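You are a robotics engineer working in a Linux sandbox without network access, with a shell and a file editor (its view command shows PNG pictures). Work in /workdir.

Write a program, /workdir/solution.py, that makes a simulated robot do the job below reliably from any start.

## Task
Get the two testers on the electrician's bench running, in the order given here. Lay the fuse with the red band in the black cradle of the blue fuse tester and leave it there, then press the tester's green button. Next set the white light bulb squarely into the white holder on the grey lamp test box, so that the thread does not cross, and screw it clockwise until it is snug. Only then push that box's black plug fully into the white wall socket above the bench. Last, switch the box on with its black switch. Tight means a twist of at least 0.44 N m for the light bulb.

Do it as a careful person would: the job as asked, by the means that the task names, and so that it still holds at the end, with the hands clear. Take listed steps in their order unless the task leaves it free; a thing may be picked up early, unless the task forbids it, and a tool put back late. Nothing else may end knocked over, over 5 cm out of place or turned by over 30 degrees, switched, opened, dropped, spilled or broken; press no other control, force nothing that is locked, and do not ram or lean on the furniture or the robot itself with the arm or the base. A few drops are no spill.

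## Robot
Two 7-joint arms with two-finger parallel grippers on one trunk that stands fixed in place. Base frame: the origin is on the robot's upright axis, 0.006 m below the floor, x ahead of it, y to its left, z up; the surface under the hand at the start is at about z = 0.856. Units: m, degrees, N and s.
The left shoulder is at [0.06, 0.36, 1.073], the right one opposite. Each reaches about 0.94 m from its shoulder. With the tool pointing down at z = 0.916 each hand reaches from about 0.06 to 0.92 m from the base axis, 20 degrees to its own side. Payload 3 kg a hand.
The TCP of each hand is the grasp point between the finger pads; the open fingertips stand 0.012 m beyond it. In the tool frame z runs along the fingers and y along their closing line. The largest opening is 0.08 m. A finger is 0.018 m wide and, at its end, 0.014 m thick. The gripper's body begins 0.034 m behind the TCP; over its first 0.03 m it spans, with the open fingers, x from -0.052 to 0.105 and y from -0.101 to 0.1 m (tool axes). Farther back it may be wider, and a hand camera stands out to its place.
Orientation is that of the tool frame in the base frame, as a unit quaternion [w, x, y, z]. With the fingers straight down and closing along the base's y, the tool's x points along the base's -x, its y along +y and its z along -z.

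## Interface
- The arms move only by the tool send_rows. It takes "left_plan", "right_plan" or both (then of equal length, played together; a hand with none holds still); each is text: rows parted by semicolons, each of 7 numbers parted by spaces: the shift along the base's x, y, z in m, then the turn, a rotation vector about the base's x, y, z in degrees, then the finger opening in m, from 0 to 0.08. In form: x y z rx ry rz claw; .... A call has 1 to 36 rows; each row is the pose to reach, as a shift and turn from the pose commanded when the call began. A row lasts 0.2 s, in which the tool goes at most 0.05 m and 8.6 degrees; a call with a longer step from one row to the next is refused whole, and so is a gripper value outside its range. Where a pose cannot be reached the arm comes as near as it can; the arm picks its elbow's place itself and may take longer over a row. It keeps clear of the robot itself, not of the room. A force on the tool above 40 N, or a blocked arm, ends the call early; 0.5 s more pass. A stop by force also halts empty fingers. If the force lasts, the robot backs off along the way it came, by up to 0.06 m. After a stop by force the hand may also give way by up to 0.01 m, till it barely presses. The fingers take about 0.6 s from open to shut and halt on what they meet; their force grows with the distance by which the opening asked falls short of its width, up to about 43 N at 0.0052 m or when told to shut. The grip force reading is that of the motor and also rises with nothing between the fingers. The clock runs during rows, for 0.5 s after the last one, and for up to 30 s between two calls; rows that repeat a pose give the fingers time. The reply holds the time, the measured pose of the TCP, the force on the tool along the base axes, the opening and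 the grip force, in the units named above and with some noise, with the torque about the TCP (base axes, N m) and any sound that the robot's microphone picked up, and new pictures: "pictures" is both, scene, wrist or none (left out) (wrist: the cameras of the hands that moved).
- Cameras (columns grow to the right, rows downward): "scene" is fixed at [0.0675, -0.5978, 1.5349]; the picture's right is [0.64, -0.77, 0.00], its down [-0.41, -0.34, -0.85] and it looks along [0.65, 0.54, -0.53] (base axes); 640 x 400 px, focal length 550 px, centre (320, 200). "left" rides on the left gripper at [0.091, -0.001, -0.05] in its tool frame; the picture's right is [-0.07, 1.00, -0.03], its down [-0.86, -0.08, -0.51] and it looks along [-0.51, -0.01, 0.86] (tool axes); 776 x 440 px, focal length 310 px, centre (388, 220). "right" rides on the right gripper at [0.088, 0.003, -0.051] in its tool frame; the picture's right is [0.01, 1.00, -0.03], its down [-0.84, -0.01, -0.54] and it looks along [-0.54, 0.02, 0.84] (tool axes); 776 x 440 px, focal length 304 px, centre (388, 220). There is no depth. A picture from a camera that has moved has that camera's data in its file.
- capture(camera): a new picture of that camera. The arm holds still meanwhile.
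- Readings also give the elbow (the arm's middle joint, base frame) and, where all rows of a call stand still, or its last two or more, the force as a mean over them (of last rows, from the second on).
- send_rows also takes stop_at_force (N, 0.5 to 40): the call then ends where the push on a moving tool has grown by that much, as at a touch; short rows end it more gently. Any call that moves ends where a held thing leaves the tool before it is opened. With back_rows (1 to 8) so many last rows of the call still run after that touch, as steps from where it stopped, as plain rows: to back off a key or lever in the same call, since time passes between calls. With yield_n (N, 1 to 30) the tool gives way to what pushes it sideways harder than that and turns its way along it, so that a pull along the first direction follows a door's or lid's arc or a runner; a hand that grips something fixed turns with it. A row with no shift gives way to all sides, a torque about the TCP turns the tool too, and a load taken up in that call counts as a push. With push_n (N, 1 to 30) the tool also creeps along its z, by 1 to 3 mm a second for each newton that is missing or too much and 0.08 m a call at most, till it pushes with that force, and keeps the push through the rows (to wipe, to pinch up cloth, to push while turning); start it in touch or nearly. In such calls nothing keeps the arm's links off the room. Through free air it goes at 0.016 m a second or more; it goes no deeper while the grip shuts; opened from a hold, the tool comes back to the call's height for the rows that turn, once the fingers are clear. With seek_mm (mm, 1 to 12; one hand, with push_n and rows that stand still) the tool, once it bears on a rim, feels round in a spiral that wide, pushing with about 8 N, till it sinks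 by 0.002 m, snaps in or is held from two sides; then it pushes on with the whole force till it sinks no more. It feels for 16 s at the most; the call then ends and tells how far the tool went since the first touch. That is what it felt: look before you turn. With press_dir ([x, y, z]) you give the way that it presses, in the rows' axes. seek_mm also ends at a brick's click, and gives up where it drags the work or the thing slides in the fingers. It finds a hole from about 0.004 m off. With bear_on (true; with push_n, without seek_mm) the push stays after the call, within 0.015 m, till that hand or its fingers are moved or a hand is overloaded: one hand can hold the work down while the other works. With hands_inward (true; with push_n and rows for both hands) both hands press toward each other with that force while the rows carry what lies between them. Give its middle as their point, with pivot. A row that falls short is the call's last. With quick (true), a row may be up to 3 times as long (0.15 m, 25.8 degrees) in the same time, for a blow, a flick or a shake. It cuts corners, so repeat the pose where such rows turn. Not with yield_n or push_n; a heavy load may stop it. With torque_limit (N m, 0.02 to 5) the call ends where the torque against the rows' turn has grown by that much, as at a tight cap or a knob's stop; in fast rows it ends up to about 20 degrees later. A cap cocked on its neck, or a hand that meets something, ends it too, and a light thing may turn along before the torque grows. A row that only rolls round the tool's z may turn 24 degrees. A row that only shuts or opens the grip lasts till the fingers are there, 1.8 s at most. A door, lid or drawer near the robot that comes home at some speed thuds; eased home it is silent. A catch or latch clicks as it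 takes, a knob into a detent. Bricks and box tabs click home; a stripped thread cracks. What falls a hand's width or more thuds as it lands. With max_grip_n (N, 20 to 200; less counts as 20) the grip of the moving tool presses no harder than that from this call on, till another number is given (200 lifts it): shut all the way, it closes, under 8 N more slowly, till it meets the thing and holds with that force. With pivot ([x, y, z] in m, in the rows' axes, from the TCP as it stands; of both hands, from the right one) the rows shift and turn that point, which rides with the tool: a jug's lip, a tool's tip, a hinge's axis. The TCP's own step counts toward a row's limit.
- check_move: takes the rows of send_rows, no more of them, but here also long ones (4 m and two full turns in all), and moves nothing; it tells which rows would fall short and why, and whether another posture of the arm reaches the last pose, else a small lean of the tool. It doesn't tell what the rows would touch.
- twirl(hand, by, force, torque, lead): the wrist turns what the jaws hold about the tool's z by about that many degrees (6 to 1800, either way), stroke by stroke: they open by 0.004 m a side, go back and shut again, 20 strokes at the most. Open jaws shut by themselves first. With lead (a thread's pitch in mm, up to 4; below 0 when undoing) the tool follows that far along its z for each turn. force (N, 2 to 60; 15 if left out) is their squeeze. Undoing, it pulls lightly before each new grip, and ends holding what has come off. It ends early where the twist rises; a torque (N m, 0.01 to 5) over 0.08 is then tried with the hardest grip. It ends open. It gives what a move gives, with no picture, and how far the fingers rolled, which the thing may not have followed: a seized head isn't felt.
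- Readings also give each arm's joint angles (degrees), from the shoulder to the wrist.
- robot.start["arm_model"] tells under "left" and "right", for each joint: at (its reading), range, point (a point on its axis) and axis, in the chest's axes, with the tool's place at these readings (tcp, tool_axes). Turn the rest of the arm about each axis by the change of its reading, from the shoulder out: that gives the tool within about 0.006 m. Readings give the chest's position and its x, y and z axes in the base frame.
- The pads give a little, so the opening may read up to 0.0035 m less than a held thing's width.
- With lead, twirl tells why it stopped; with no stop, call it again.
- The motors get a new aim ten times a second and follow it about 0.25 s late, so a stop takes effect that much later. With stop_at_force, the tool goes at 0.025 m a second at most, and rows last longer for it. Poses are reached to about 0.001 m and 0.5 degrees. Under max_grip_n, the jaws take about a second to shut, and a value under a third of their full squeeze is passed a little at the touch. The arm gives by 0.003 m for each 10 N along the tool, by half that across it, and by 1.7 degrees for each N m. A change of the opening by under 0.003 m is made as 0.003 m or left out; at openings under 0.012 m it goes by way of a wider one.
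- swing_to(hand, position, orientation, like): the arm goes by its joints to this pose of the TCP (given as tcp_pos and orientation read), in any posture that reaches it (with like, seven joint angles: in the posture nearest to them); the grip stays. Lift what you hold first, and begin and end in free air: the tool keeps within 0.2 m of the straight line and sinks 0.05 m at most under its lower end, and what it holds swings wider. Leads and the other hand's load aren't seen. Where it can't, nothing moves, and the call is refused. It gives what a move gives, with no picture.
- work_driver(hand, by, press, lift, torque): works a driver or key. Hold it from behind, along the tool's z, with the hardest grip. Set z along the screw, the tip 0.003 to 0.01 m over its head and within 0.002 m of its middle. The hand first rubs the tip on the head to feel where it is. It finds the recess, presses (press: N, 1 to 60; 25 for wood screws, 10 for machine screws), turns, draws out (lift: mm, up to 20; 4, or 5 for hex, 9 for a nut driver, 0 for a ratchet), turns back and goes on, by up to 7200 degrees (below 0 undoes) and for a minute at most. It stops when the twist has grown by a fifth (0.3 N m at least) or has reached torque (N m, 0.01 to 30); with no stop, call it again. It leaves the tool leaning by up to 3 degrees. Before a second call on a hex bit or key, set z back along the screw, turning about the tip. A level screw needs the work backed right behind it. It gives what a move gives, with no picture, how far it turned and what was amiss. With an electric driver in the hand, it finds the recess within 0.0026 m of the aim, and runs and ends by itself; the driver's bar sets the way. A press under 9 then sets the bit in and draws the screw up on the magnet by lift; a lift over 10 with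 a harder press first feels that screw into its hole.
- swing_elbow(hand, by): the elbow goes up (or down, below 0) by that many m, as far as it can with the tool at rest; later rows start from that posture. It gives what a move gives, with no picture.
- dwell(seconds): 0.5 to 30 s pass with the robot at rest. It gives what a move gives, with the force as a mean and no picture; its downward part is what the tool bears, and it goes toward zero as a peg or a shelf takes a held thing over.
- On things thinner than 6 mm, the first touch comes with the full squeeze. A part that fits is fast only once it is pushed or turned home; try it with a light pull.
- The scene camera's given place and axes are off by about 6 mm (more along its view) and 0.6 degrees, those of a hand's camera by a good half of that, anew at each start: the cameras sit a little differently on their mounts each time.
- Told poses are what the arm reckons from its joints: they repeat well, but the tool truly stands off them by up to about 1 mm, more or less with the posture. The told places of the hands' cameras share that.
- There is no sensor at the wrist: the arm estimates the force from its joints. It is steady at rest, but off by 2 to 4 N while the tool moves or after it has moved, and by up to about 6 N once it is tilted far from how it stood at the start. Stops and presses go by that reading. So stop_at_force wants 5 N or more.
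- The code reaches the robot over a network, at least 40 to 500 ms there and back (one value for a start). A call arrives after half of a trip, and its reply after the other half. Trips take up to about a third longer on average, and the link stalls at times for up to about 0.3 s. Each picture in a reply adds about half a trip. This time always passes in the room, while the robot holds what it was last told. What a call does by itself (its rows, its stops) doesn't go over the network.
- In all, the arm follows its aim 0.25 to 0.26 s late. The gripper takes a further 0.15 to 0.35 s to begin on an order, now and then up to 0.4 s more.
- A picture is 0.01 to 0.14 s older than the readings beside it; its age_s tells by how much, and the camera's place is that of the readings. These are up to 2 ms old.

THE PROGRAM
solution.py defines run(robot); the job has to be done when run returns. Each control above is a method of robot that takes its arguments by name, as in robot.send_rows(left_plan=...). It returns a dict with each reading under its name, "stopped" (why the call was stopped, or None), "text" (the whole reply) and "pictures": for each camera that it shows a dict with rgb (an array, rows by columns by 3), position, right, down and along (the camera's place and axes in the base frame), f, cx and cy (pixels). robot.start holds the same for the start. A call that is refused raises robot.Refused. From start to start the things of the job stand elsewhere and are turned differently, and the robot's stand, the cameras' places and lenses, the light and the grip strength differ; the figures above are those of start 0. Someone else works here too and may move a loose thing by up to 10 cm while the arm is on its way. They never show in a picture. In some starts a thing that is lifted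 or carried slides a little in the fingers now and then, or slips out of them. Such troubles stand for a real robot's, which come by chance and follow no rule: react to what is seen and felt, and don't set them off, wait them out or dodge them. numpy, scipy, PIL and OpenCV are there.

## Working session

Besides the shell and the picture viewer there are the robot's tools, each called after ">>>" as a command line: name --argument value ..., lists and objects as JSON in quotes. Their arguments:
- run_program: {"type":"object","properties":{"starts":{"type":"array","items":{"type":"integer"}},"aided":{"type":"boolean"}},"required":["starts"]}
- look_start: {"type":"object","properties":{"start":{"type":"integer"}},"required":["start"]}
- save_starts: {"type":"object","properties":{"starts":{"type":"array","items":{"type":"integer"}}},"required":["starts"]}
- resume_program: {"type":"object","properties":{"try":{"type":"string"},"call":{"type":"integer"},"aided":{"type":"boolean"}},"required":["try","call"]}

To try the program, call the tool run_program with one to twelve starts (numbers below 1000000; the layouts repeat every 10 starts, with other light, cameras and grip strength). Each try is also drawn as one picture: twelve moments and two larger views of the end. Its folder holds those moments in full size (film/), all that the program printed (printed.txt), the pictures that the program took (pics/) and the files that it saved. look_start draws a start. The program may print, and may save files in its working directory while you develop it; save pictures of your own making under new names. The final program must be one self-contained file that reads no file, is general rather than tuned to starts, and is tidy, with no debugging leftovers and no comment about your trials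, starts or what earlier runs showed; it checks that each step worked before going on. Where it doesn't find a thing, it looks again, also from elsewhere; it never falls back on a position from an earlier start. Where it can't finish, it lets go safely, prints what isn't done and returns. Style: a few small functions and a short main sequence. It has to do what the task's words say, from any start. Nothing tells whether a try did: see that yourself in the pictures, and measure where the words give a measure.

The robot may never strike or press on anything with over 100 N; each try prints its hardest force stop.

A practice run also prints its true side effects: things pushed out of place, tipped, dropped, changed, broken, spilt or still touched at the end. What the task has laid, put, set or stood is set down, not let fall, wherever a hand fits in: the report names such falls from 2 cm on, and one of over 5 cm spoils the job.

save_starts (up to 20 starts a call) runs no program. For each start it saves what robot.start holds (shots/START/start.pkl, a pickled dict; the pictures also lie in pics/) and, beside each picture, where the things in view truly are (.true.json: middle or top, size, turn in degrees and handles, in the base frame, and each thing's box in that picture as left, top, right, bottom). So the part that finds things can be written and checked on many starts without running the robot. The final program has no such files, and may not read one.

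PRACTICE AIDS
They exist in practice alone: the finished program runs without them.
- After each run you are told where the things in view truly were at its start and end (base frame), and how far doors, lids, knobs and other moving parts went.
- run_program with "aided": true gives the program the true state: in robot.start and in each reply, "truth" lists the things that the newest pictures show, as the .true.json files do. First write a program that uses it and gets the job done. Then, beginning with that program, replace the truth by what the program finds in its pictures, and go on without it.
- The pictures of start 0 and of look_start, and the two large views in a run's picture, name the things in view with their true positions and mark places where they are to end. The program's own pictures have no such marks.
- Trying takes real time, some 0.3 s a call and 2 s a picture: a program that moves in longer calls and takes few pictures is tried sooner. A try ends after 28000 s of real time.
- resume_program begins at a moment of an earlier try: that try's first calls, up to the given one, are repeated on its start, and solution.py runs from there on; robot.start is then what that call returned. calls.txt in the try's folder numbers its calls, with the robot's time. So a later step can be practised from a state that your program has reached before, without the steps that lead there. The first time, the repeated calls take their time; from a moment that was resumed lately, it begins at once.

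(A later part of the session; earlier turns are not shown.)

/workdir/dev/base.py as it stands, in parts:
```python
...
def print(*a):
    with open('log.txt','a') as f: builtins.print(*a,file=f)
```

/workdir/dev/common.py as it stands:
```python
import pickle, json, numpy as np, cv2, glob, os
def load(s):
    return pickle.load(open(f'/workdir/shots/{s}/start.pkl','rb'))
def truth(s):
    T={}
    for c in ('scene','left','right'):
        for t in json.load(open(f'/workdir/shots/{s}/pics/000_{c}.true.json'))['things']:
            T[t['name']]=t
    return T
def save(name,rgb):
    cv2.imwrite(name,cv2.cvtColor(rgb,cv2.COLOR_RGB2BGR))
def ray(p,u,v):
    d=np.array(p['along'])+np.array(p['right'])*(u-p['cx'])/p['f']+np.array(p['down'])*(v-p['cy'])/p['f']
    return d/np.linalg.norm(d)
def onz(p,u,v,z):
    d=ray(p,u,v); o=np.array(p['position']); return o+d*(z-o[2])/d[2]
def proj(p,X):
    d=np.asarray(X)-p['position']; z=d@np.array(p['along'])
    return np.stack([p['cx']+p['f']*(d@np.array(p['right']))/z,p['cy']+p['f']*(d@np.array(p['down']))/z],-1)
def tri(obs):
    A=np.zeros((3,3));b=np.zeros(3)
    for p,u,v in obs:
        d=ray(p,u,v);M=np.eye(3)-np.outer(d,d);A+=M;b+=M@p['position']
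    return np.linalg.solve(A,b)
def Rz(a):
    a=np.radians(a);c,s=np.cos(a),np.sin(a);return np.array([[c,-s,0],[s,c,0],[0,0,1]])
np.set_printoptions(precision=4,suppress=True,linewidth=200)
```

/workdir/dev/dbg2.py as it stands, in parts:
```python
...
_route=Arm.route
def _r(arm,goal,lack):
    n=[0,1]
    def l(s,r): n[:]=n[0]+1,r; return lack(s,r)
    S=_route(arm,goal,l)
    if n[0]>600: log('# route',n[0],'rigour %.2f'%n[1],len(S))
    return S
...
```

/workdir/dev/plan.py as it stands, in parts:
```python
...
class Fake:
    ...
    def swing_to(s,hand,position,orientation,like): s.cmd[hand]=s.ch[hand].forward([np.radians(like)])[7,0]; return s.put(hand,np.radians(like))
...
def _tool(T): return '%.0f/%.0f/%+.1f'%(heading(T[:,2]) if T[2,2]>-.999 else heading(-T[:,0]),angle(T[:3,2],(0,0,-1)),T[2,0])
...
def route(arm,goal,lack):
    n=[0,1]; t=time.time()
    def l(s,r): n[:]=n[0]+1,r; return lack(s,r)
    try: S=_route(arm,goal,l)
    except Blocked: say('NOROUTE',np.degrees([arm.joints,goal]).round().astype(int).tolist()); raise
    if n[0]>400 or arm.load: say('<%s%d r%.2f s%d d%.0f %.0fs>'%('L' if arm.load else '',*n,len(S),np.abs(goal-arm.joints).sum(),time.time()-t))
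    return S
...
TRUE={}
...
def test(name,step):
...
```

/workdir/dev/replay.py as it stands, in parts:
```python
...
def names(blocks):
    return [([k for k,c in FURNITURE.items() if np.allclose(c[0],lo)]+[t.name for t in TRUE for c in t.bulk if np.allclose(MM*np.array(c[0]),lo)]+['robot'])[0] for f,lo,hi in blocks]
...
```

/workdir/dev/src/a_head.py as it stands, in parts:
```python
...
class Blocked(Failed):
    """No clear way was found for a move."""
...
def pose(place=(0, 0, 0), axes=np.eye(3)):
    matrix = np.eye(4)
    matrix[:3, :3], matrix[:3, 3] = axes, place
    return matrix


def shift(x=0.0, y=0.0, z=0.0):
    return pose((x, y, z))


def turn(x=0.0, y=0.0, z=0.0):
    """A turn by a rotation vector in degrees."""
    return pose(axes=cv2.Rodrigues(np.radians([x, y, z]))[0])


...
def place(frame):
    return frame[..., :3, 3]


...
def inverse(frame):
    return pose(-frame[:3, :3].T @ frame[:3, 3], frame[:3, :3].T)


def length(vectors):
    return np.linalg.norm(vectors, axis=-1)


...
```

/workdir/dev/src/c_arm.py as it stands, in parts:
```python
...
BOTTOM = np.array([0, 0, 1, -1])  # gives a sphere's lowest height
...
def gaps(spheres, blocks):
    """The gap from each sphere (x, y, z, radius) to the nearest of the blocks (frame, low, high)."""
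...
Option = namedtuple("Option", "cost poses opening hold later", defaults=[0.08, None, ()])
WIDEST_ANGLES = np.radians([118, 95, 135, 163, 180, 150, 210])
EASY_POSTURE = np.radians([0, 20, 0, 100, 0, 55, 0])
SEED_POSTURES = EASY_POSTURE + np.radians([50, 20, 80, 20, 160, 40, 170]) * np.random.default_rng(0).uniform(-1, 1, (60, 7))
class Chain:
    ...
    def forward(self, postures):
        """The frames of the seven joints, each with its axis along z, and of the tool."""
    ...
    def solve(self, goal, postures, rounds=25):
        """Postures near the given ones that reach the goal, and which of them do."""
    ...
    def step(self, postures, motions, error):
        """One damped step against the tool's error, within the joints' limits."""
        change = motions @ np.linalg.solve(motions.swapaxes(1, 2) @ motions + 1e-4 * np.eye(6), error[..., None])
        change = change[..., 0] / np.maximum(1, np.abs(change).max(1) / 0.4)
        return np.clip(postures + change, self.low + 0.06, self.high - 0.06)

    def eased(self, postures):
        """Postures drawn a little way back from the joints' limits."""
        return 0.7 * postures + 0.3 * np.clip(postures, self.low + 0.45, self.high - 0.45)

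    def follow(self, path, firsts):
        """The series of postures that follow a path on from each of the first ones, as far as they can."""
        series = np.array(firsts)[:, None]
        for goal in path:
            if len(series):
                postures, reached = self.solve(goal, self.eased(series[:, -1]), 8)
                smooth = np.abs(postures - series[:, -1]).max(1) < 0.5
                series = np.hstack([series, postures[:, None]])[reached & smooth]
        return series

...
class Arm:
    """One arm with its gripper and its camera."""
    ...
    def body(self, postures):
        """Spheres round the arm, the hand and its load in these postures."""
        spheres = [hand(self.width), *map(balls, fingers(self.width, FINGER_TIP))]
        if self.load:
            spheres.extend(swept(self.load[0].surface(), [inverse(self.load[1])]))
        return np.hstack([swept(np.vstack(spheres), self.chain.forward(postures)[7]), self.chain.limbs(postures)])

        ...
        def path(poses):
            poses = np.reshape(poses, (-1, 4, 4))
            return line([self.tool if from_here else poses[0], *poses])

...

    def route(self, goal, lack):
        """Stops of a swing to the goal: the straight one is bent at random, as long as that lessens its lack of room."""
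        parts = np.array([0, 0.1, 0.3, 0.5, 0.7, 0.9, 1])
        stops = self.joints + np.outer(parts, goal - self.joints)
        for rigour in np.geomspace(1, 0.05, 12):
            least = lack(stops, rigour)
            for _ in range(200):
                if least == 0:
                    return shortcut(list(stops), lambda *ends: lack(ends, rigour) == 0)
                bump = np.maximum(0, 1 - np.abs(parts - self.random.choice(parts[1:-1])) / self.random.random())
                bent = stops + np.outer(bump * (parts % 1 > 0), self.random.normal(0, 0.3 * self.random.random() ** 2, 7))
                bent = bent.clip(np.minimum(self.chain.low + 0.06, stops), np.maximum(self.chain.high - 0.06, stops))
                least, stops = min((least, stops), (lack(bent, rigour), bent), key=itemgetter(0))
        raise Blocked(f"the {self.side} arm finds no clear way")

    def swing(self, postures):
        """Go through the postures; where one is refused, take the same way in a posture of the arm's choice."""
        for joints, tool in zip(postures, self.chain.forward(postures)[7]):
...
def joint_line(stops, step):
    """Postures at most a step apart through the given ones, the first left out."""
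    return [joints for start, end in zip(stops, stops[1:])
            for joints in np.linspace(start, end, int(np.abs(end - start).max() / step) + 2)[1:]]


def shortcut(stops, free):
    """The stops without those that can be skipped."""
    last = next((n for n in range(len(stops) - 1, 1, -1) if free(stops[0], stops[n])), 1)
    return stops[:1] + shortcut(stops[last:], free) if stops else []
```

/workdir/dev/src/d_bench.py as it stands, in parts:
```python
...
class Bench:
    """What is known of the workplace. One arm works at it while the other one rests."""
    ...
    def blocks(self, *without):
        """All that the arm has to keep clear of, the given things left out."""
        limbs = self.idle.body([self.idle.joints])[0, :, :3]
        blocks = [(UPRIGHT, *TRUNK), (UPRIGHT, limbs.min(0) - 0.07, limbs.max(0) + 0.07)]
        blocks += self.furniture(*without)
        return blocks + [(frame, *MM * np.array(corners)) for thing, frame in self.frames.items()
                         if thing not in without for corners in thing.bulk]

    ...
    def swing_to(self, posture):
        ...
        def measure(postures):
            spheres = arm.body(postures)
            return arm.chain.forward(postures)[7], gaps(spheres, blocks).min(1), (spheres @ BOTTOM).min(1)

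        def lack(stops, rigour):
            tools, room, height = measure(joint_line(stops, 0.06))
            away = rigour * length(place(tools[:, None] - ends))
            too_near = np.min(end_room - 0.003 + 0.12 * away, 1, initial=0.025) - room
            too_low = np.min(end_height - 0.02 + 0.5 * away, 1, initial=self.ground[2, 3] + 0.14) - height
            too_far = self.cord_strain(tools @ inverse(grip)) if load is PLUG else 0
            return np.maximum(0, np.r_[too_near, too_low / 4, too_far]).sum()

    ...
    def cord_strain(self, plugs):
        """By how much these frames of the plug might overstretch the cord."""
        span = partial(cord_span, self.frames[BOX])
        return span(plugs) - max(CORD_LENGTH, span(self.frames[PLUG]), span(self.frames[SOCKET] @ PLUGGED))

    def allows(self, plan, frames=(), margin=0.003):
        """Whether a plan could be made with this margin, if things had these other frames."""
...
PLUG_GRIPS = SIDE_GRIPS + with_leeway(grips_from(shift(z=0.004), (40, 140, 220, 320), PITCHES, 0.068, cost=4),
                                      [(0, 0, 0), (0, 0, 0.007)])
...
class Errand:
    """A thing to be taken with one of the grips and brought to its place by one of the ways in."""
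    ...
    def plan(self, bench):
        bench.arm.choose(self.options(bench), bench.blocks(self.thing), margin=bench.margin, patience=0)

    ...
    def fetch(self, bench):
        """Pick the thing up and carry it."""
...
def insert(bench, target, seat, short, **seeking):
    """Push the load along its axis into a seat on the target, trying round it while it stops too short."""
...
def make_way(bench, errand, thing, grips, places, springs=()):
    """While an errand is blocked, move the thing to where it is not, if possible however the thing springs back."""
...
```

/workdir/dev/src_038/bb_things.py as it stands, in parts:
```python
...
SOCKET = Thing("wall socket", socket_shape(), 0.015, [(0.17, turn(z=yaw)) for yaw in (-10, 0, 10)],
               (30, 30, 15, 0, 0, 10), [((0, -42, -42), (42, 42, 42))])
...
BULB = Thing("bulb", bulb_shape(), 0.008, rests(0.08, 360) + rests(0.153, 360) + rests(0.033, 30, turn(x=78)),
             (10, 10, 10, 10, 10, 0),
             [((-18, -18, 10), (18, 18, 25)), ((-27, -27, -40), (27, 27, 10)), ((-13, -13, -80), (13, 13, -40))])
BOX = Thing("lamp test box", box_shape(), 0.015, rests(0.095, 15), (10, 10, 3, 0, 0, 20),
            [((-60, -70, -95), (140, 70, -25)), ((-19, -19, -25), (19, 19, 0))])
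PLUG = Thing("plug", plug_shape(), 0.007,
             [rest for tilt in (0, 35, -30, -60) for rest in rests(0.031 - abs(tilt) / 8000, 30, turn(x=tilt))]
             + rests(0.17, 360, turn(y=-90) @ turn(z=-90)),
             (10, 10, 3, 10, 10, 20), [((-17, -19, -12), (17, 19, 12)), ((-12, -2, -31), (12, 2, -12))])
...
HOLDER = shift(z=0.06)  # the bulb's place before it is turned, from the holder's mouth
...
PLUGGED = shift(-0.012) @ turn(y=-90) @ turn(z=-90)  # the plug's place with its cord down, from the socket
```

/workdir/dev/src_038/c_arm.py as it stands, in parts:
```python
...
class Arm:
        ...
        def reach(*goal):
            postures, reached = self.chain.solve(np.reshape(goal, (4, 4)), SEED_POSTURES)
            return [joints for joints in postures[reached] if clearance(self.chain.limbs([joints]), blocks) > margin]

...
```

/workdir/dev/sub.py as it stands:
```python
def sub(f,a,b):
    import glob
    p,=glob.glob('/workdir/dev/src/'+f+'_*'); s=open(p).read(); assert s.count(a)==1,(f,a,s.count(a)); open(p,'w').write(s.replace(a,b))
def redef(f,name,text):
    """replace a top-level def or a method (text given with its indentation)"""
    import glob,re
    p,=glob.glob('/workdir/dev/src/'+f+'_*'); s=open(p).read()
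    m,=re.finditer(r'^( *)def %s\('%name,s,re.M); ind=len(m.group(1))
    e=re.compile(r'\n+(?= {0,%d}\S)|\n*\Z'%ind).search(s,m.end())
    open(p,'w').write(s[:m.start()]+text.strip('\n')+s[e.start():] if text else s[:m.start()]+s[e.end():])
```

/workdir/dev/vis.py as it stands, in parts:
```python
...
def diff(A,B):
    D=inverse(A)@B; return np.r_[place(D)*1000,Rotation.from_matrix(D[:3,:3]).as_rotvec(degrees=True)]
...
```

```bash
cd /workdir && cat > /tmp/e.py <<'EOF'
import sys; sys.path.insert(0,'dev')
from sub import *
redef('e','fetch_the_plug','''
def fetch_the_plug(bench):
    """Bring the plug before the socket, by way of a handier place if need be."""
    errand = Errand(PLUG, PLUG_GRIPS, [Option(0, bench.frames[SOCKET] @ PLUGGED @ [shift(z=0.028), shift(z=0.005)])])
    for give in (0, 0.012, -0.012):  # the box slides at a touch, so the hand may pass this much closer to the bulb
        bulb = pose(give * bench.ground[:3, 1]) @ bench.frames[BOX] @ HOLDER
        if bench.allows(errand.plan, {BULB: bulb}):
            bench.frames[BULB] = bulb
            break
    make_way(bench, errand, PLUG, PLUG_GRIPS, plug_places, [shift(z=-0.006) @ turn(x=-45), turn(z=8), turn(z=-8)])
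    errand.fetch(bench)
''')
EOF
python3 /tmp/e.py; dev/pp all 6 16 8 18 2 12
```

```text
BAD 16 all box(-0.16,0.12,2) plug(-0.08,-0.01,-88) bulb(-0.27,0.40,2) first 11 [c1.6 90/30/-0.5>-10/30/-0.5 gap28/27 o80 2s] <L143 r1.00 s3 d2 0s> [c5.0 50/40/+0.6>31/114/+0.5 gap13/10 o68 0s] <L41 r1.00 s3 d4 0s> FAILED: the right hand finds no clear way calls 56 6s
BAD 6 all box(-0.16,0.12,2) plug(-0.08,-0.01,-88) bulb(-0.27,0.40,2) first 11 [c1.6 90/30/-0.5>-10/30/-0.5 gap28/27 o80 2s] <L165 r1.00 s3 d2 1s> [c5.0 50/40/+0.6>31/114/+0.5 gap13/10 o68 0s] <L228 r0.76 s5 d4 1s> FAILED: the right hand finds no clear way calls 58 6s
ok  8 all first 12 [c0.9 60/0/-0.0>-62/0/-0.0 gap28/50 o80 2s] <L122 r1.00 s5 d2 0s> <429 r0.58 s6 d6 2s> [c3.9 12/41/+0.6>-2/50/-0.8 gap7/7 o50 0s] <L1422 r0.15 s6 d7 7s> [c1.8 53/0/-0.0>53/0/-0.0 gap48 o0 2s] shove -9deg [-0.04 -0.08] [-0.02   0.029] [c1.8 72/52/+0.8>46/20/+0.2 gap8 o30 0s] calls 101 18s
BAD 18 all box(-0.17,0.04,10) plug(-0.03,0.18,115) bulb(-0.26,0.40,2) first 11 [c0.9 60/0/-0.0>-62/0/-0.0 gap28/50 o80 2s] <L92 r1.00 s5 d2 0s> NOROUTE [[-50, 7, 46, 107, -5, 69, -40], [61, 25, -53, 126, -3, 3, 35]] FAILED: the right arm finds no clear way calls 32 20s
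ok  2 all first 12 [c1.4 60/20/-0.3>-8/20/-0.3 gap59/19 o80 2s] <L188 r1.00 s4 d3 0s> [c4.5 79/20/-0.3>10/77/+0.6 gap39/8 o68 0s] <L148 r1.00 s3 d8 1s> [c0.0 -88/40/+0.6>-88/4/+0.1 gap14 o30 0s] calls 83 8s
BAD 12 all box(-0.16,0.09,-172) plug(-0.10,-0.18,-135) bulb(-0.29,0.39,6) first 12 [c1.4 60/20/-0.3>-8/20/-0.3 gap59/19 o80 2s] <L248 r0.76 s5 d3 1s> [c4.5 79/20/-0.3>10/77/+0.6 gap39/8 o68 0s] <L162 r1.00 s4 d8 1s> [c0.1 -88/45/+0.7>-88/9/+0.2 gap17 o30 0s] NOROUTE [[-1, 18, 8, 124, -18, 41, -71], [-5, -7, 0, 119, -5, 48, 13]] FAILED: the right arm finds no clear way calls 81 17s
```

```bash
cd /workdir && cat > /tmp/r.py <<'EOF'
import sys; sys.path.insert(0,'/workdir/dev')
import plan
from replay import *
np.set_printoptions(precision=3,suppress=True,linewidth=200)
_s=Bench.swing_to
def sw(b,posture):
    try: _s(b,posture)
    except Blocked:
        arm=b.arm; load=arm.load and arm.load[0]; bl=b.blocks(load); N=names(bl)
        Q=[arm.joints,*joint_line([arm.joints,posture],.12)]; S=arm.body(Q)
        for q,s in zip(Q,S):
            g=[gaps(s,[k]) for k in bl]; i=np.argmin([x.min() for x in g]); T=inverse(b.ground)@arm.chain.forward([q])[7,0]
            print(place(T),plan._tool(T),N[i],'%.0f'%(1000*g[i].min()),g[i].argmin(),'of',len(s),'low %.3f'%((s@BOTTOM).min()-b.ground[2,3]))
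        raise
Bench.swing_to=sw
test(sys.argv[2],sys.argv[1])
EOF
python3 /tmp/r.py all 12 & python3 /tmp/r.py all 18 > /tmp/o18; wait; cat /tmp/o18
```

```text
[-0.265  0.206  0.05 ] -82/9/+0.2 bench 37 107 of 130 low 0.037
[-0.257  0.198  0.07 ] -73/9/+0.1 drawer cabinet 38 84 of 130 low 0.055
[-0.25   0.189  0.09 ] -65/9/+0.1 lamp test box 30 121 of 130 low 0.074
[-0.244  0.181  0.11 ] -56/9/+0.1 bulb 30 7 of 130 low 0.093
[-0.239  0.173  0.13 ] -48/10/+0.1 bulb 20 7 of 130 low 0.113
[-0.235  0.164  0.151] -41/10/+0.0 bulb 23 7 of 130 low 0.133
[-0.231  0.156  0.171] -35/11/-0.0 drawer cabinet 14 83 of 130 low 0.154
[-0.228  0.147  0.192] -29/12/-0.1 drawer cabinet -9 83 of 130 low 0.174
[-0.227  0.139  0.213] -24/13/-0.1 drawer cabinet -22 83 of 130 low 0.194
[-0.226  0.13   0.234] -20/15/-0.2 drawer cabinet -2 83 of 130 low 0.215
[-0.226  0.122  0.255] -17/16/-0.2 drawer cabinet 16 72 of 130 low 0.237
[-0.227  0.114  0.276] -14/17/-0.3 drawer cabinet 18 76 of 130 low 0.258
[-0.228  0.105  0.296] -11/19/-0.3 drawer cabinet 18 77 of 130 low 0.281
[-0.231  0.097  0.317] -9/20/-0.3 drawer cabinet 28 67 of 130 low 0.303
BAD 12 all box(-0.16,0.09,-172) plug(-0.10,-0.18,-135) bulb(-0.29,0.39,6) first 12 [c1.4 60/20/-0.3>-8/20/-0.3 gap59/19 o80 2s] <L248 r0.76 s5 d3 1s> [c4.5 79/20/-0.3>10/77/+0.6 gap39/8 o68 0s] <L162 r1.00 s4 d8 1s> [c0.1 -88/45/+0.7>-88/9/+0.2 gap17 o30 0s] NOROUTE [[-1, 18, 8, 124, -18, 41, -71], [-5, -7, 0, 119, -5, 48, 13]] FAILED: the right arm finds no clear way calls 81 17s
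[-0.17   0.042  0.256] 40/0/-0.0 drawer cabinet 24 129 of 130 low 0.244
[-0.161  0.051  0.239] 36/1/-0.0 drawer cabinet 19 129 of 130 low 0.226
[-0.152  0.061  0.221] 14/3/-0.0 drawer cabinet 14 129 of 130 low 0.208
[-0.145  0.071  0.204] 11/4/-0.1 drawer cabinet 11 129 of 130 low 0.190
[-0.138  0.081  0.186] 7/5/-0.1 drawer cabinet 9 129 of 130 low 0.172
[-0.133  0.09   0.169] 2/7/-0.1 drawer cabinet 2 87 of 130 low 0.154
[-0.128  0.1    0.152] -2/8/-0.1 drawer cabinet -9 84 of 130 low 0.137
[-0.125  0.109  0.137] -6/10/-0.2 drawer cabinet -22 84 of 130 low 0.121
[-0.122  0.118  0.124] -10/11/-0.2 drawer cabinet -35 84 of 130 low 0.107
[-0.119  0.127  0.112] -13/13/-0.2 drawer cabinet -48 84 of 130 low 0.094
[-0.117  0.135  0.103] -15/16/-0.3 drawer cabinet -47 84 of 130 low 0.085
[-0.115  0.144  0.097] -16/18/-0.3 drawer cabinet -38 84 of 130 low 0.078
[-0.113  0.152  0.095] -17/21/-0.3 drawer cabinet -27 84 of 130 low 0.075
[-0.111  0.16   0.095] -17/24/-0.4 drawer cabinet -15 84 of 130 low 0.076
[-0.109  0.169  0.1  ] -17/28/-0.5 drawer cabinet -3 84 of 130 low 0.080
[-0.107  0.179  0.108] -16/32/-0.5 drawer cabinet 10 85 of 130 low 0.090
[-0.105  0.19   0.12 ] -15/36/-0.6 drawer cabinet 18 85 of 130 low 0.100
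[-0.105  0.202  0.136] -13/40/-0.6 drawer cabinet 26 86 of 130 low 0.108
BAD 18 all box(-0.17,0.04,10) plug(-0.03,0.18,115) bulb(-0.26,0.40,2) first 11 [c0.9 60/0/-0.0>-62/0/-0.0 gap28/50 o80 2s] <L92 r1.00 s5 d2 0s> NOROUTE [[-50, 7, 46, 107, -5, 69, -40], [61, 25, -53, 126, -3, 3, 35]] FAILED: the right arm finds no clear way calls 32 19s
```

```bash
cd /workdir && cat > /tmp/r.py <<'EOF'
import sys; sys.path.insert(0,'/workdir/dev')
import plan
from replay import *
np.set_printoptions(precision=3,suppress=True,linewidth=200)
_s=Bench.swing_to; _r=Arm.route; BEST={}
def rt(arm,goal,lack):
    BEST.clear()
    def l(s,r):
        v=lack(s,r)
        if v<BEST.get(r,(9e9,))[0]: BEST[r]=v,s
        return v
    return _r(arm,goal,l)
Arm.route=rt
def sw(b,posture):
    try: _s(b,posture)
    except Blocked:
        print([round(v[0],4) for v in BEST.values()])
        arm=b.arm; load=arm.load and arm.load[0]; bl=b.blocks(load); N=names(bl)
        Q=[arm.joints,*joint_line(BEST[min(BEST)][1],.15)]; S=arm.body(Q)
        for q,s in zip(Q,S):
            g=[gaps(s,[k]) for k in bl]; i=np.argmin([x.min() for x in g]); T=inverse(b.ground)@arm.chain.forward([q])[7,0]
            print(place(T),plan._tool(T),N[i],'%.0f'%(1000*g[i].min()),g[i].argmin(),'low %.3f'%((s@BOTTOM).min()-b.ground[2,3]))
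        raise
Bench.swing_to=sw
test(sys.argv[2],sys.argv[1])
EOF
python3 /tmp/r.py all 12 | cut -c1-150 & python3 /tmp/r.py all 18 > /tmp/o18; wait; head -1 /tmp/o18
```

```text
[np.float64(0.0635), np.float64(0.0585), np.float64(0.0361), np.float64(0.0346), np.float64(0.0346), np.float64(0.0346), np.float64(0.0346), np.float6
[-0.265  0.206  0.05 ] -82/9/+0.2 bench 37 107 low 0.037
[-0.184  0.104  0.171] -23/16/+0.0 bulb -2 115 low 0.151
[-0.152 -0.019  0.313] -15/30/-0.2 drawer cabinet 91 129 low 0.288
[-0.18  -0.147  0.467] -19/46/-0.4 robot 165 122 low 0.431
[-0.182 -0.135  0.541] -18/52/-0.5 robot 164 122 low 0.477
[-0.192 -0.12   0.614] -16/57/-0.6 robot 163 122 low 0.479
[-0.211 -0.103  0.686] -15/63/-0.7 drawer cabinet 154 67 low 0.480
[-0.214 -0.097  0.667] -19/61/-0.6 drawer cabinet 152 67 low 0.481
[-0.217 -0.089  0.648] -23/60/-0.5 drawer cabinet 152 67 low 0.482
[-0.221 -0.08   0.629] -27/60/-0.4 drawer cabinet 154 67 low 0.483
[-0.225 -0.069  0.61 ] -31/61/-0.2 drawer cabinet 146 76 low 0.483
[-0.221 -0.053  0.57 ] -34/59/-0.1 drawer cabinet 114 83 low 0.484
[-0.22  -0.037  0.531] -38/58/+0.0 drawer cabinet 79 83 low 0.467
[-0.222 -0.022  0.494] -41/58/+0.1 drawer cabinet 56 83 low 0.430
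[-0.26  -0.072  0.488] -50/52/+0.0 drawer cabinet 115 83 low 0.432
[-0.305 -0.113  0.478] -59/46/-0.0 robot 150 122 low 0.433
[-0.352 -0.145  0.465] -68/40/-0.1 robot 149 122 low 0.431
[-0.317 -0.099  0.434] -60/34/-0.2 robot 153 122 low 0.407
[-0.287 -0.051  0.404] -50/30/-0.3 drawer cabinet 135 67 low 0.379
[-0.263 -0.002  0.374] -39/26/-0.3 drawer cabinet 84 67 low 0.352
[-0.244  0.048  0.345] -25/22/-0.3 drawer cabinet 49 67 low 0.327
[-0.231  0.097  0.317] -9/20/-0.3 drawer cabinet 28 67 low 0.303
BAD 12 all box(-0.16,0.09,-172) plug(-0.10,-0.18,-135) bulb(-0.29,0.39,6) first 12 [c1.4 60/20/-0.3>-8/20/-0.3 gap59/19 o80 2s] <L248 r0.76 s5 d3 1s> 
[np.float64(0.0568), np.float64(0.054), np.float64(0.0534), np.float64(0.0453), np.float64(0.0428), np.float64(0.0403), np.float64(0.0364), np.float64(0.0339), np.float64(0.0301), np.float64(0.0278), np.float64(0.0259), np.float64(0.0243)]
```

```bash
cd /workdir && cat > /tmp/e.py <<'EOF'
import sys; sys.path.insert(0,'dev')
from sub import *
redef('c','route','''
    def route(self, goal, lack):
        """Stops of a swing to the goal, found by pushing a band of postures out of wherever it lacks room."""
        for rigour in np.geomspace(1, 0.05, 16):
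            band = [self.joints, (self.joints + goal) / 2 + self.random.normal(0, (1 - rigour) / 2, 7), goal]
            for _ in range(40):
                band = evenly(band)
                lacks = lack(band, rigour)
                if lacks.max() <= 0:
                    return shortcut(list(band), lambda *ends: lack(evenly(ends), rigour).max() < 0.002)
                tight = np.flatnonzero(lacks > 0)
                slopes = np.transpose([lack(band[tight] + step, rigour) - lacks[tight] for step in np.eye(7) / 100]) * 100
                pushes = slopes * ((lacks[tight] + 0.003) / (length(slopes) ** 2 + 0.01))[:, None]
                shares = np.exp(-np.subtract.outer(np.arange(1, len(band) - 1), tight) ** 2 / 12)
                band[1:-1] = self.chain.limited(band[1:-1] - shares @ pushes / shares.sum(1, keepdims=True).clip(1))
        raise Blocked(f"the {self.side} arm finds no clear way")
''')
sub('c','''        return np.clip(postures + change, self.low + 0.06, self.high - 0.06)
''','''        return self.limited(postures + change)

    def limited(self, postures, slack=0.06):
        return np.clip(postures, self.low + slack, self.high - slack)
''')
redef('c','eased','')
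sub('c','''                postures, reached = self.solve(goal, self.eased(series[:, -1]), 8)''','''                postures, reached = self.solve(goal, 0.7 * series[:, -1] + 0.3 * self.limited(series[:, -1], 0.45), 8)''')
sub('c','''def shortcut(''','''def evenly(stops):
    """Postures along the given ones, so spaced that the hand goes about as far from each to the next."""
    marks = np.cumsum([0, *length(np.diff(stops, axis=0) * LEVERS)])
    parts = np.linspace(0, marks[-1], int(marks[-1] / 0.015) + 3)
    return np.transpose([np.interp(parts, marks, angles) for angles in np.transpose(stops)])


def shortcut(''')
sub('c','EASY_POSTURE = ','LEVERS = np.array([0.6, 0.6, 0.5, 0.5, 0.25, 0.3, 0.12])  # about how far the hand is from each joint\'s axis\nEASY_POSTURE = ')
sub('d','''        def lack(stops, rigour):
            tools, room, height = measure(joint_line(stops, 0.06))''','''        def lack(postures, rigour):
            tools, room, height = measure(postures)''')
sub('d','''if load is PLUG else 0
            return np.maximum(0, np.r_[too_near, too_low / 4, too_far]).sum()''','''if load is PLUG else too_near
            return np.max([too_near, too_low, too_far], 0)''')
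EOF
python3 /tmp/e.py; grep -n "def follow" -B4 dev/src/c_arm.py; sed -i 's/if n\[0\]>400 or arm.load/if n[1]<1 or arm.load/' dev/plan.py; dev/pp all 12 18 8 0 1 3 4 5 7 9
```

```text
95-
96-    def limited(self, postures, slack=0.06):
97-        return np.clip(postures, self.low + slack, self.high - slack)
98-
99:    def follow(self, path, firsts):
ok  12 all first 12 [c1.4 60/20/-0.3>-8/20/-0.3 gap59/19 o80 2s] <L1380 r0.45 s5 d3 2s> [c4.5 79/20/-0.3>10/77/+0.6 gap39/8 o68 0s] <L1645 r0.37 s3 d8 5s> [c0.1 -88/45/+0.7>-88/9/+0.2 gap17 o30 0s] calls 88 14s
ok  18 all first 11 [c0.9 60/0/-0.0>-62/0/-0.0 gap28/50 o80 2s] <L772 r0.67 s5 d2 2s> <2855 r0.25 s8 d7 9s> [c2.4 23/40/+0.6>-2/50/-0.8 gap5/7 o50 0s] <2372 r0.25 s3 d5 4s> <L2203 r0.30 s10 d4 5s> [c1.8 53/0/-0.0>53/0/-0.0 gap48 o0 2s] shove -9deg [-0.04 -0.08] [-0.02   0.029] [c1.8 72/52/+0.8>46/20/+0.2 gap8 o30 0s] calls 100 28s
ok  0 all first 14 [c1.6 30/30/-0.5>-63/30/-0.5 gap34/18 o80 2s] <L34 r1.00 s4 d1 0s> [c0.8 62/30/-0.5>7/60/+0.9 gap27/33 o50 1s] <L2 r1.00 s2 d4 0s> <1054 r0.55 s5 d6 2s> [c0.1 97/45/+0.7>97/9/+0.2 gap13 o30 0s] calls 90 9s
ok  1 all first 11 [c3.2 90/60/-0.9>8/60/-0.9 gap12/17 o80 2s] <L70 r1.00 s5 d3 0s> <780 r0.67 s4 d3 1s> [c3.5 -7/24/+0.3>-2/110/+0.9 gap8/11 o50 0s] <L376 r1.00 s7 d10 1s> [c0.0 -17/40/+0.6>-17/4/+0.1 gap14 o30 0s] calls 89 11s
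ok  8 all first 12 [c0.9 60/0/-0.0>-62/0/-0.0 gap28/50 o80 2s] <L858 r0.67 s5 d2 2s> <2635 r0.25 s5 d6 7s> [c3.9 12/41/+0.6>-2/50/-0.8 gap7/7 o50 0s] <L4663 r0.07 s8 d7 20s> [c1.8 53/0/-0.0>53/0/-0.0 gap48 o0 2s] shove -9deg [-0.04 -0.08] [-0.02   0.029] [c1.8 72/52/+0.8>46/20/+0.2 gap8 o30 0s] calls 101 38s
ok  4 all first 11 [c3.2 90/60/-0.9>-21/60/-0.9 gap12/17 o80 1s] <L491 r0.82 s6 d6 1s> <857 r0.67 s3 d2 1s> [c5.0 6/30/-0.4>-28/66/+0.5 gap17/30 o68 0s] <L299 r1.00 s4 d5 0s> <354 r0.82 s3 d5 0s> [c0.2 -46/50/+0.8>-46/14/+0.2 gap12 o30 0s] calls 81 8s
ok  3 all first 13 [c2.1 90/50/-0.8>16/50/-0.8 gap25/16 o80 2s] <L232 r1.00 s5 d2 0s> [c3.0 40/44/-0.6>-3/60/+0.9 gap8/40 o50 1s] <490 r0.82 s5 d8 2s> <L33 r1.00 s3 d4 0s> [c2.2 41/20/-0.3>41/20/-0.3 gap58 o0 2s] shove -9deg [-0.04 -0.08] [-0.02   0.029] [c1.5 55/43/+0.6>4/15/+0.1 gap11 o30 0s] calls 110 16s
ok  5 all first 11 [c1.6 30/30/-0.5>-58/30/-0.5 gap36/16 o80 3s] <L37 r1.00 s4 d1 0s> [c2.3 -55/31/-0.5>-4/60/+0.9 gap16/33 o50 1s] <L117 r1.00 s4 d6 0s> <1055 r0.55 s5 d7 2s> [c0.1 42/45/+0.7>42/9/+0.2 gap17 o30 0s] calls 86 11s
ok  9 all first 12 [c1.9 60/30/-0.5>-40/30/-0.5 gap40/11 o80 2s] <L127 r1.00 s3 d3 0s> [c2.1 62/50/+0.8>6/40/-0.6 gap14/26 o50 1s] <L53 r1.00 s4 d4 0s> [c0.1 10/35/+0.6>-170/1/-0.0 gap10 o30 0s] <552 r0.82 s5 d7 1s> calls 89 9s
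ok  7 all first 13 [c2.4 90/60/-0.9>-37/60/-0.9 gap12/17 o80 2s] <L448 r0.82 s5 d5 1s> <462 r0.82 s3 d2 0s> [c6.2 63/62/+0.9>77/60/+0.9 gap4/24 o50 0s] <L22 r1.00 s3 d1 0s> put plug [-0.09 -0.02] -18 [c0.5 77/20/+0.3>5/110/+0.9 gap19/21 o50 0s] <L346 r1.00 s7 d7 1s> <744 r0.82 s5 d8 2s> [c0.1 -27/45/+0.7>-27/9/+0.2 gap17 o30 0s] calls 109 18s
```

```bash
cd /workdir && cat > dev/routes.py <<'EOF'
"""collect route problems (python3 dev/routes.py collect) / test the router on them"""
import sys; sys.path.insert(0,'/workdir/dev')
import plan
from replay import *
TH={t.name:t for t in vars(plan).values() if isinstance(t,Thing)}
def collect():
    P=[]; _s=Bench.swing_to
    def sw(b,posture):
        a=b.arm; e=dict(side=a.side,q=a.joints,idle=b.idle.joints,w=a.width,load=a.load and (a.load[0].name,a.load[1]),frames={t.name:f for t,f in b.frames.items()},ground=b.ground,goal=posture,name=n)
        t=time.time()
        try: _s(b,posture)
        finally:
            if time.time()-t>.12: P.append(e)
    Bench.swing_to=sw
    for n in '0 1 2 3 4 5 6 7 8 9 12 13 14 18 19'.split(): test(n,'all')
    pickle.dump(P,open('/workdir/dev/routes.pkl','wb'))
def bench(e):
    b=Bench(Fake()); b.ground=e['ground']; b.frames={TH[k]:f for k,f in e['frames'].items()}; TRUE.update(b.frames)
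    b.arm.joints,b.idle.joints,b.arm.width,b.arm.load=e['q'],e['idle'],e['w'],e['load'] and (TH[e['load'][0]],e['load'][1]); return b
def score(route,only=None):
    R=[]; t=time.time(); stops=0; trav=0
    def rt(arm,goal,lack):
        nonlocal stops,trav
        def l(s,r,*a): R[-1]=r; return lack(s,r,*a)
        S=route(arm,goal,l); stops+=len(S); trav+=length(np.diff(S,axis=0)*LEVERS).sum(); return S
    Arm.route=rt
    for i,e in enumerate(pickle.load(open('/workdir/dev/routes.pkl','rb'))):
        R.append(1)
        if only and i not in only: continue
        try: bench(e).swing_to(e['goal'])
        except Blocked: R[-1]=0
    print(len(R),'stops',stops,'travel %.0f'%trav,'%.0fs'%(time.time()-t),' '.join('%d:%.0f'%(i,100*r) for i,r in enumerate(R) if r<1),flush=True)
if __name__=='__main__':
    collect() if sys.argv[1:]==['collect'] else score(plan._route)
EOF
python3 dev/routes.py collect | grep -c ok
cat > /tmp/v.py <<'EOF'
import sys; sys.path.insert(0,'/workdir/dev')
from routes import *
def mk(tang=0,metric=0,wid=12,damp=.01,over=.003,tol=0):
    W=LEVERS if metric else np.full(7,.4)
    def route(self, goal, lack):
        for rigour in np.geomspace(1, 0.05, 16):
            band = [self.joints, (self.joints + goal) / 2 + self.random.normal(0, (1 - rigour) / 2, 7), goal]
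            for _ in range(40):
                band = evenly(band)
                lacks = lack(band, rigour)
                if lacks.max() <= tol:
                    return shortcut(list(band), lambda *ends: lack(evenly(ends), rigour).max() < 0.002)
                tight = np.flatnonzero(lacks > 0)
                slopes = np.transpose([lack(band[tight] + step/W, rigour) - lacks[tight] for step in np.eye(7) / 250]) * 250
                if tang:
                    T=np.gradient(band,axis=0)[tight]*W; T/=length(T)[:,None]; slopes-=T*(slopes*T).sum(1,keepdims=True)
                pushes = slopes * ((lacks[tight] + over) / (length(slopes) ** 2 + damp*6))[:, None]/W
                shares = np.exp(-np.subtract.outer(np.arange(1, len(band) - 1), tight) ** 2 / wid)
                band[1:-1] = self.chain.limited(band[1:-1] - shares @ pushes / shares.sum(1, keepdims=True).clip(1))
        raise Blocked('x')
    return route
print(sys.argv[1],end=' '); score(eval('mk(%s)'%sys.argv[1]))
EOF
printf '%s\n' tang=0 tang=1 | timeout 330 xargs -P2 -n1 python3 /tmp/v.py
```

```text
14
tang=1 67 stops 324 travel 63 94s 5:45 10:67 11:67 18:82 23:55 24:67 26:82 28:82 30:55 31:67 32:82 35:67 39:67 40:37 41:0 46:82 47:67 48:67 51:67 52:82 55:55 56:82 58:82 59:14 60:55 61:67 62:11 63:82 64:37 66:82
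tang=0 67 stops 304 travel 61 103s 1:82 5:45 10:67 11:45 18:82 21:82 23:55 24:67 26:82 28:82 30:55 31:67 32:67 35:67 39:67 40:37 41:0 46:67 47:67 48:67 51:37 52:82 53:67 55:55 56:55 58:82 59:37 61:67 62:11 63:82 64:6 66:67
```

```bash
cd /workdir && cat > /tmp/v2.py <<'EOF'
import sys; sys.path.insert(0,'/workdir/dev')
from routes import *
np.set_printoptions(precision=3,suppress=True,linewidth=200)
P=pickle.load(open('/workdir/dev/routes.pkl','rb'))
class Stop(Exception): pass
for i in map(int,sys.argv[1:]):
    e=P[i]; b=bench(e); H=[]
    def rt(arm,goal,lack):
        def l(s,r):
            if r<1: raise Stop
            v=lack(s,r)
            if np.allclose(s[0],arm.joints): H.append((s.copy(),v))
            return v
        return plan._route(arm,goal,l)
    Arm.route=rt
    try: b.swing_to(e['goal'])
    except Stop: pass
    print(i,e['name'],e['load'] and e['load'][0],[int(1000*v.max()) for s,v in H[::3]],len(H[0][0]),len(H[-1][0]))
    arm=b.arm; load=arm.load and arm.load[0]; bl=b.blocks(load); N=names(bl); Q,v=H[-1]; S=arm.body(Q); t=np.flatnonzero(v>0)
    for k in [0,*t[::1+len(t)//6],len(Q)-1]:
        q,s=Q[k],S[k]; g=[gaps(s,[k]) for k in bl]; j=np.argmin([x.min() for x in g]); T=inverse(b.ground)@arm.chain.forward([q])[7,0]
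        print('  ',k,'lack %.0f'%(1000*v[k]),place(T),N[j],'%.0f'%(1000*g[j].min()),g[j].argmin(),'low %.3f'%((s@BOTTOM).min()-b.ground[2,3]))
EOF
python3 /tmp/v2.py 5 10 23 40 30
```

```text
5 1 None [76, 14, 13, 14, 12, 13, 12, 12, 12, 13, 6, 11, 7, 10] 52 59
   0 lack -3 [-0.137  0.291  0.199] drawer cabinet 11 83 low 0.132
   20 lack 2 [-0.134  0.287  0.19 ] drawer cabinet 8 83 low 0.139
   28 lack 4 [-0.122  0.237  0.184] drawer cabinet 11 83 low 0.139
   30 lack 10 [-0.112  0.197  0.187] drawer cabinet 10 83 low 0.141
   32 lack 2 [-0.106  0.157  0.187] drawer cabinet 22 87 low 0.141
   58 lack -20 [-0.109  0.065  0.135] drawer cabinet 65 86 low 0.107
10 2 bulb [51, 51, 26, 36, 24, 37, 26, 31, 24, 37, 24, 35, 24, 35] 40 61
   0 lack -3 [-0.286  0.393  0.092] bench 12 173 low 0.012
   31 lack 4 [-0.293  0.275  0.132] back boxes 41 173 low 0.050
   34 lack 10 [-0.259  0.237  0.148] drawer cabinet 25 84 low 0.067
   37 lack 20 [-0.227  0.188  0.166] drawer cabinet 8 87 low 0.085
   40 lack 26 [-0.207  0.126  0.174] drawer cabinet 18 83 low 0.092
   43 lack 7 [-0.194  0.062  0.181] lamp test box 8 176 low 0.100
   60 lack -3 [-0.157  0.085  0.186] lamp test box 10 167 low 0.105
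23 4 bulb [77, 24, 5, 3, 4, 2, 5, 1, 6, 3, 1, 2, 2, 2] 49 53
   0 lack -3 [-0.269  0.356  0.092] bench 12 173 low 0.012
   31 lack 0 [-0.133  0.357  0.172] drawer cabinet 17 87 low 0.092
   36 lack 0 [-0.111  0.342  0.164] lamp test box 14 173 low 0.084
   43 lack 1 [-0.08   0.325  0.183] lamp test box 9 173 low 0.102
   52 lack -3 [-0.057  0.33   0.184] lamp test box 10 170 low 0.104
40 8 None [83, 49, 27, 30, 14, 11, 8, 10, 5, 3, 3, 5, 3, 4] 76 108
   0 lack -8 [-0.17   0.042  0.255] drawer cabinet 33 64 low 0.243
   59 lack 1 [-0.257  0.208  0.164] drawer cabinet 24 83 low 0.146
   69 lack 2 [-0.249  0.326  0.155] drawer cabinet 31 83 low 0.138
   73 lack 0 [-0.236  0.341  0.156] drawer cabinet 27 83 low 0.140
   92 lack 4 [-0.172  0.329  0.165] drawer cabinet 21 83 low 0.149
   98 lack 2 [-0.138  0.279  0.159] drawer cabinet 23 87 low 0.140
   107 lack -3 [-0.105  0.202  0.136] drawer cabinet 26 86 low 0.108
30 6 bulb [33, 17, 19, 18, 19, 18, 25, 20, 19, 17, 18, 14, 19, 15] 21 30
   0 lack -3 [-0.267  0.398  0.092] bench 12 173 low 0.012
   12 lack 1 [-0.234  0.33   0.163] drawer cabinet 21 83 low 0.083
   18 lack 7 [-0.199  0.236  0.171] drawer cabinet 15 83 low 0.091
   20 lack 16 [-0.184  0.2    0.185] drawer cabinet 1 83 low 0.104
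   29 lack -3 [-0.159  0.119  0.185] lamp test box 10 167 low 0.104
```

```bash
cd /workdir && cat > /tmp/e.py <<'EOF'
import sys; sys.path.insert(0,'dev')
from sub import *
redef('d','swing_to','''
    def swing_to(self, posture):
        """Swing to a posture: close to things or low over the bench only near the ends, and within the cord's reach."""
        def measure(postures):
            spheres = arm.body(postures)
            return arm.chain.forward(postures)[7], gaps(spheres, blocks).T, (spheres @ BOTTOM).min(1)

        def lack(postures, rigour):
            tools, room, height = measure(postures)
            away = rigour * length(place(tools[:, None] - ends))
            too_near = np.min(end_room.min(0) - 0.001 + 0.12 * away, 1, initial=0.03) - room
            too_low = np.min(end_height - 0.02 + 0.5 * away, 1, initial=self.ground[2, 3] + 0.15) - height
            too_far = self.cord_strain(tools @ inverse(grip)) if load is PLUG else 0 * height
            return length(np.maximum(0, [*too_near, too_low / 3, too_far]).T)

        arm, (load, grip) = self.arm, self.arm.load or (None, None)
        blocks = self.blocks(load)
        ends, end_room, end_height = measure([arm.joints, posture])
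        arm.swing(joint_line(arm.route(posture, lack), 0.45 if load else 0.9))
''')
EOF
python3 /tmp/e.py; sed -i 's/rigour).max() < 0.002/rigour).max() < tol+.001/' /tmp/v.py; printf '%s\n' tol=.003,over=0 tol=.003,tang=1,over=0 tol=.003,metric=1,over=0 tol=.003,metric=1,over=0,damp=.002 tol=.003,over=0,wid=30,damp=.002 tol=.003,metric=1,over=0,wid=4,damp=.002 | timeout 530 xargs -P2 -n1 python3 /tmp/v.py
```

```text
xargs: python3: terminated by signal 9
xargs: python3: terminated by signal 9
```

```bash
cd /workdir && sed -i 's|^                shares = |                pushes /= (length(pushes*W)/cap).clip(1)[:,None]\n&|; s/tol=0)/tol=.003,cap=.03)/; s/over=.003/over=0/' /tmp/v.py; ulimit -v 3000000; printf '%s\n' tang=0 tang=1 metric=1 metric=1,damp=.002 wid=30,damp=.002 metric=1,wid=30,cap=.015 | timeout 530 xargs -P2 -n1 python3 /tmp/v.py 2>&1 | tail -8
```

```text
tang=0 67 stops 323 travel 61 101s 5:67 7:67 10:67 13:82 24:67 26:82 30:55 31:67 35:67 36:82 39:67 40:37 41:0 46:67 47:67 49:67 51:37 52:82 56:67 58:82 59:37 60:82 61:67 62:55 63:82 64:6 66:82
tang=1 67 stops 327 travel 61 103s 5:55 7:67 10:67 13:82 24:67 26:82 30:55 31:67 36:82 39:67 40:37 41:0 46:67 47:67 49:82 51:55 52:82 55:67 56:67 58:82 59:37 60:82 61:67 62:55 63:82 64:6
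metric=1,damp=.002 67 stops 359 travel 61 76s 5:82 7:82 10:82 13:67 23:82 39:67 40:0 41:55 47:82 49:67 50:82 59:55 60:82 61:67 62:17 64:55 66:82
metric=1 67 stops 361 travel 61 80s 5:67 7:82 10:82 13:67 24:82 30:82 39:67 40:0 41:55 47:82 49:67 56:82 59:55 60:82 61:67 62:17 64:55 66:82
wid=30,damp=.002 67 stops 316 travel 61 95s 5:55 10:67 13:67 24:67 30:67 31:67 35:82 36:82 39:67 40:37 41:0 46:82 47:67 49:67 51:37 52:82 56:67 59:37 60:82 61:67 62:55 64:6 66:67
metric=1,wid=30,cap=.015 67 stops 341 travel 60 97s 5:82 7:82 10:67 13:67 24:82 31:82 38:67 39:67 40:0 41:55 47:67 49:67 52:82 56:82 59:55 60:82 61:37 62:7 64:55 66:82
```

```bash
cd /workdir && cat > /tmp/v.py <<'EOF'
import sys; sys.path.insert(0,'/workdir/dev')
from routes import *
def mk(n=8,sp=.5,damp=.01,key='max',seed=0):
    def route(self, goal, lack):
        self.random=np.random.default_rng(seed)
        for rigour in np.geomspace(1, 0.05, 24):
            vias = self.chain.limited((self.joints + goal) / 2 + self.random.normal(0, sp*(1 - rigour)**.5, (n, 7)))
            band = min((evenly([self.joints, via, goal]) for via in vias), key=lambda b: getattr(lack(b, rigour),key)())
            for _ in range(40):
                band = evenly(band)
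                lacks = lack(band, rigour)
                if lacks.max() < 0.003:
                    return shortcut(list(band), lambda *ends: lack(evenly(ends), rigour).max() < 0.004)
                tight = np.flatnonzero(lacks)
                slopes = np.transpose([lack(band[tight] + step, rigour) - lacks[tight] for step in np.diag(.004/LEVERS)]) / .004
                pushes = slopes * np.minimum(lacks[tight] / (length(slopes) ** 2 + damp), .03/(length(slopes)+.01))[:, None]/LEVERS
                shares = np.exp(-np.subtract.outer(np.arange(1, len(band) - 1), tight) ** 2 / 12)
                band[1:-1] = self.chain.limited(band[1:-1] - shares @ pushes / shares.sum(1, keepdims=True).clip(1))
        raise Blocked('x')
    return route
print(sys.argv[1],end=' '); score(eval('mk(%s)'%sys.argv[1]),[5,10,13,39,40,41,49,59,61,62,64])
EOF
ulimit -v 3000000; printf '%s\n' n=1 n=1,seed=1 n=12 n=12,seed=1 n=12,sp=.8 n=12,sp=.8,seed=1 | timeout 560 xargs -P2 -n1 python3 /tmp/v.py 2>&1 | tail -8
```

```text
n=1 67 stops 76 travel 12 70s 5:88 10:77 13:77 39:77 40:6 41:18 49:77 59:77 61:77 62:31 64:68
n=1,seed=1 67 stops 88 travel 14 108s 5:88 10:88 13:59 39:59 40:5 41:18 49:59 59:88 61:59 62:40 64:18
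n=12 67 stops 77 travel 12 44s 5:88 10:88 13:77 39:77 40:35 41:52 49:77 59:88 61:77 62:35 64:88
n=12,sp=.8 67 stops 70 travel 14 41s 5:88 10:88 13:88 39:59 40:35 41:59 49:77 59:88 61:77 62:35 64:59
n=12,seed=1 67 stops 88 travel 13 65s 5:77 10:88 13:88 39:68 40:24 41:46 49:88 59:46 61:68 62:46 64:77
n=12,sp=.8,seed=1 67 stops 91 travel 14 52s 5:68 10:88 13:88 39:68 40:52 41:46 49:88 59:59 61:88 62:52 64:68
```

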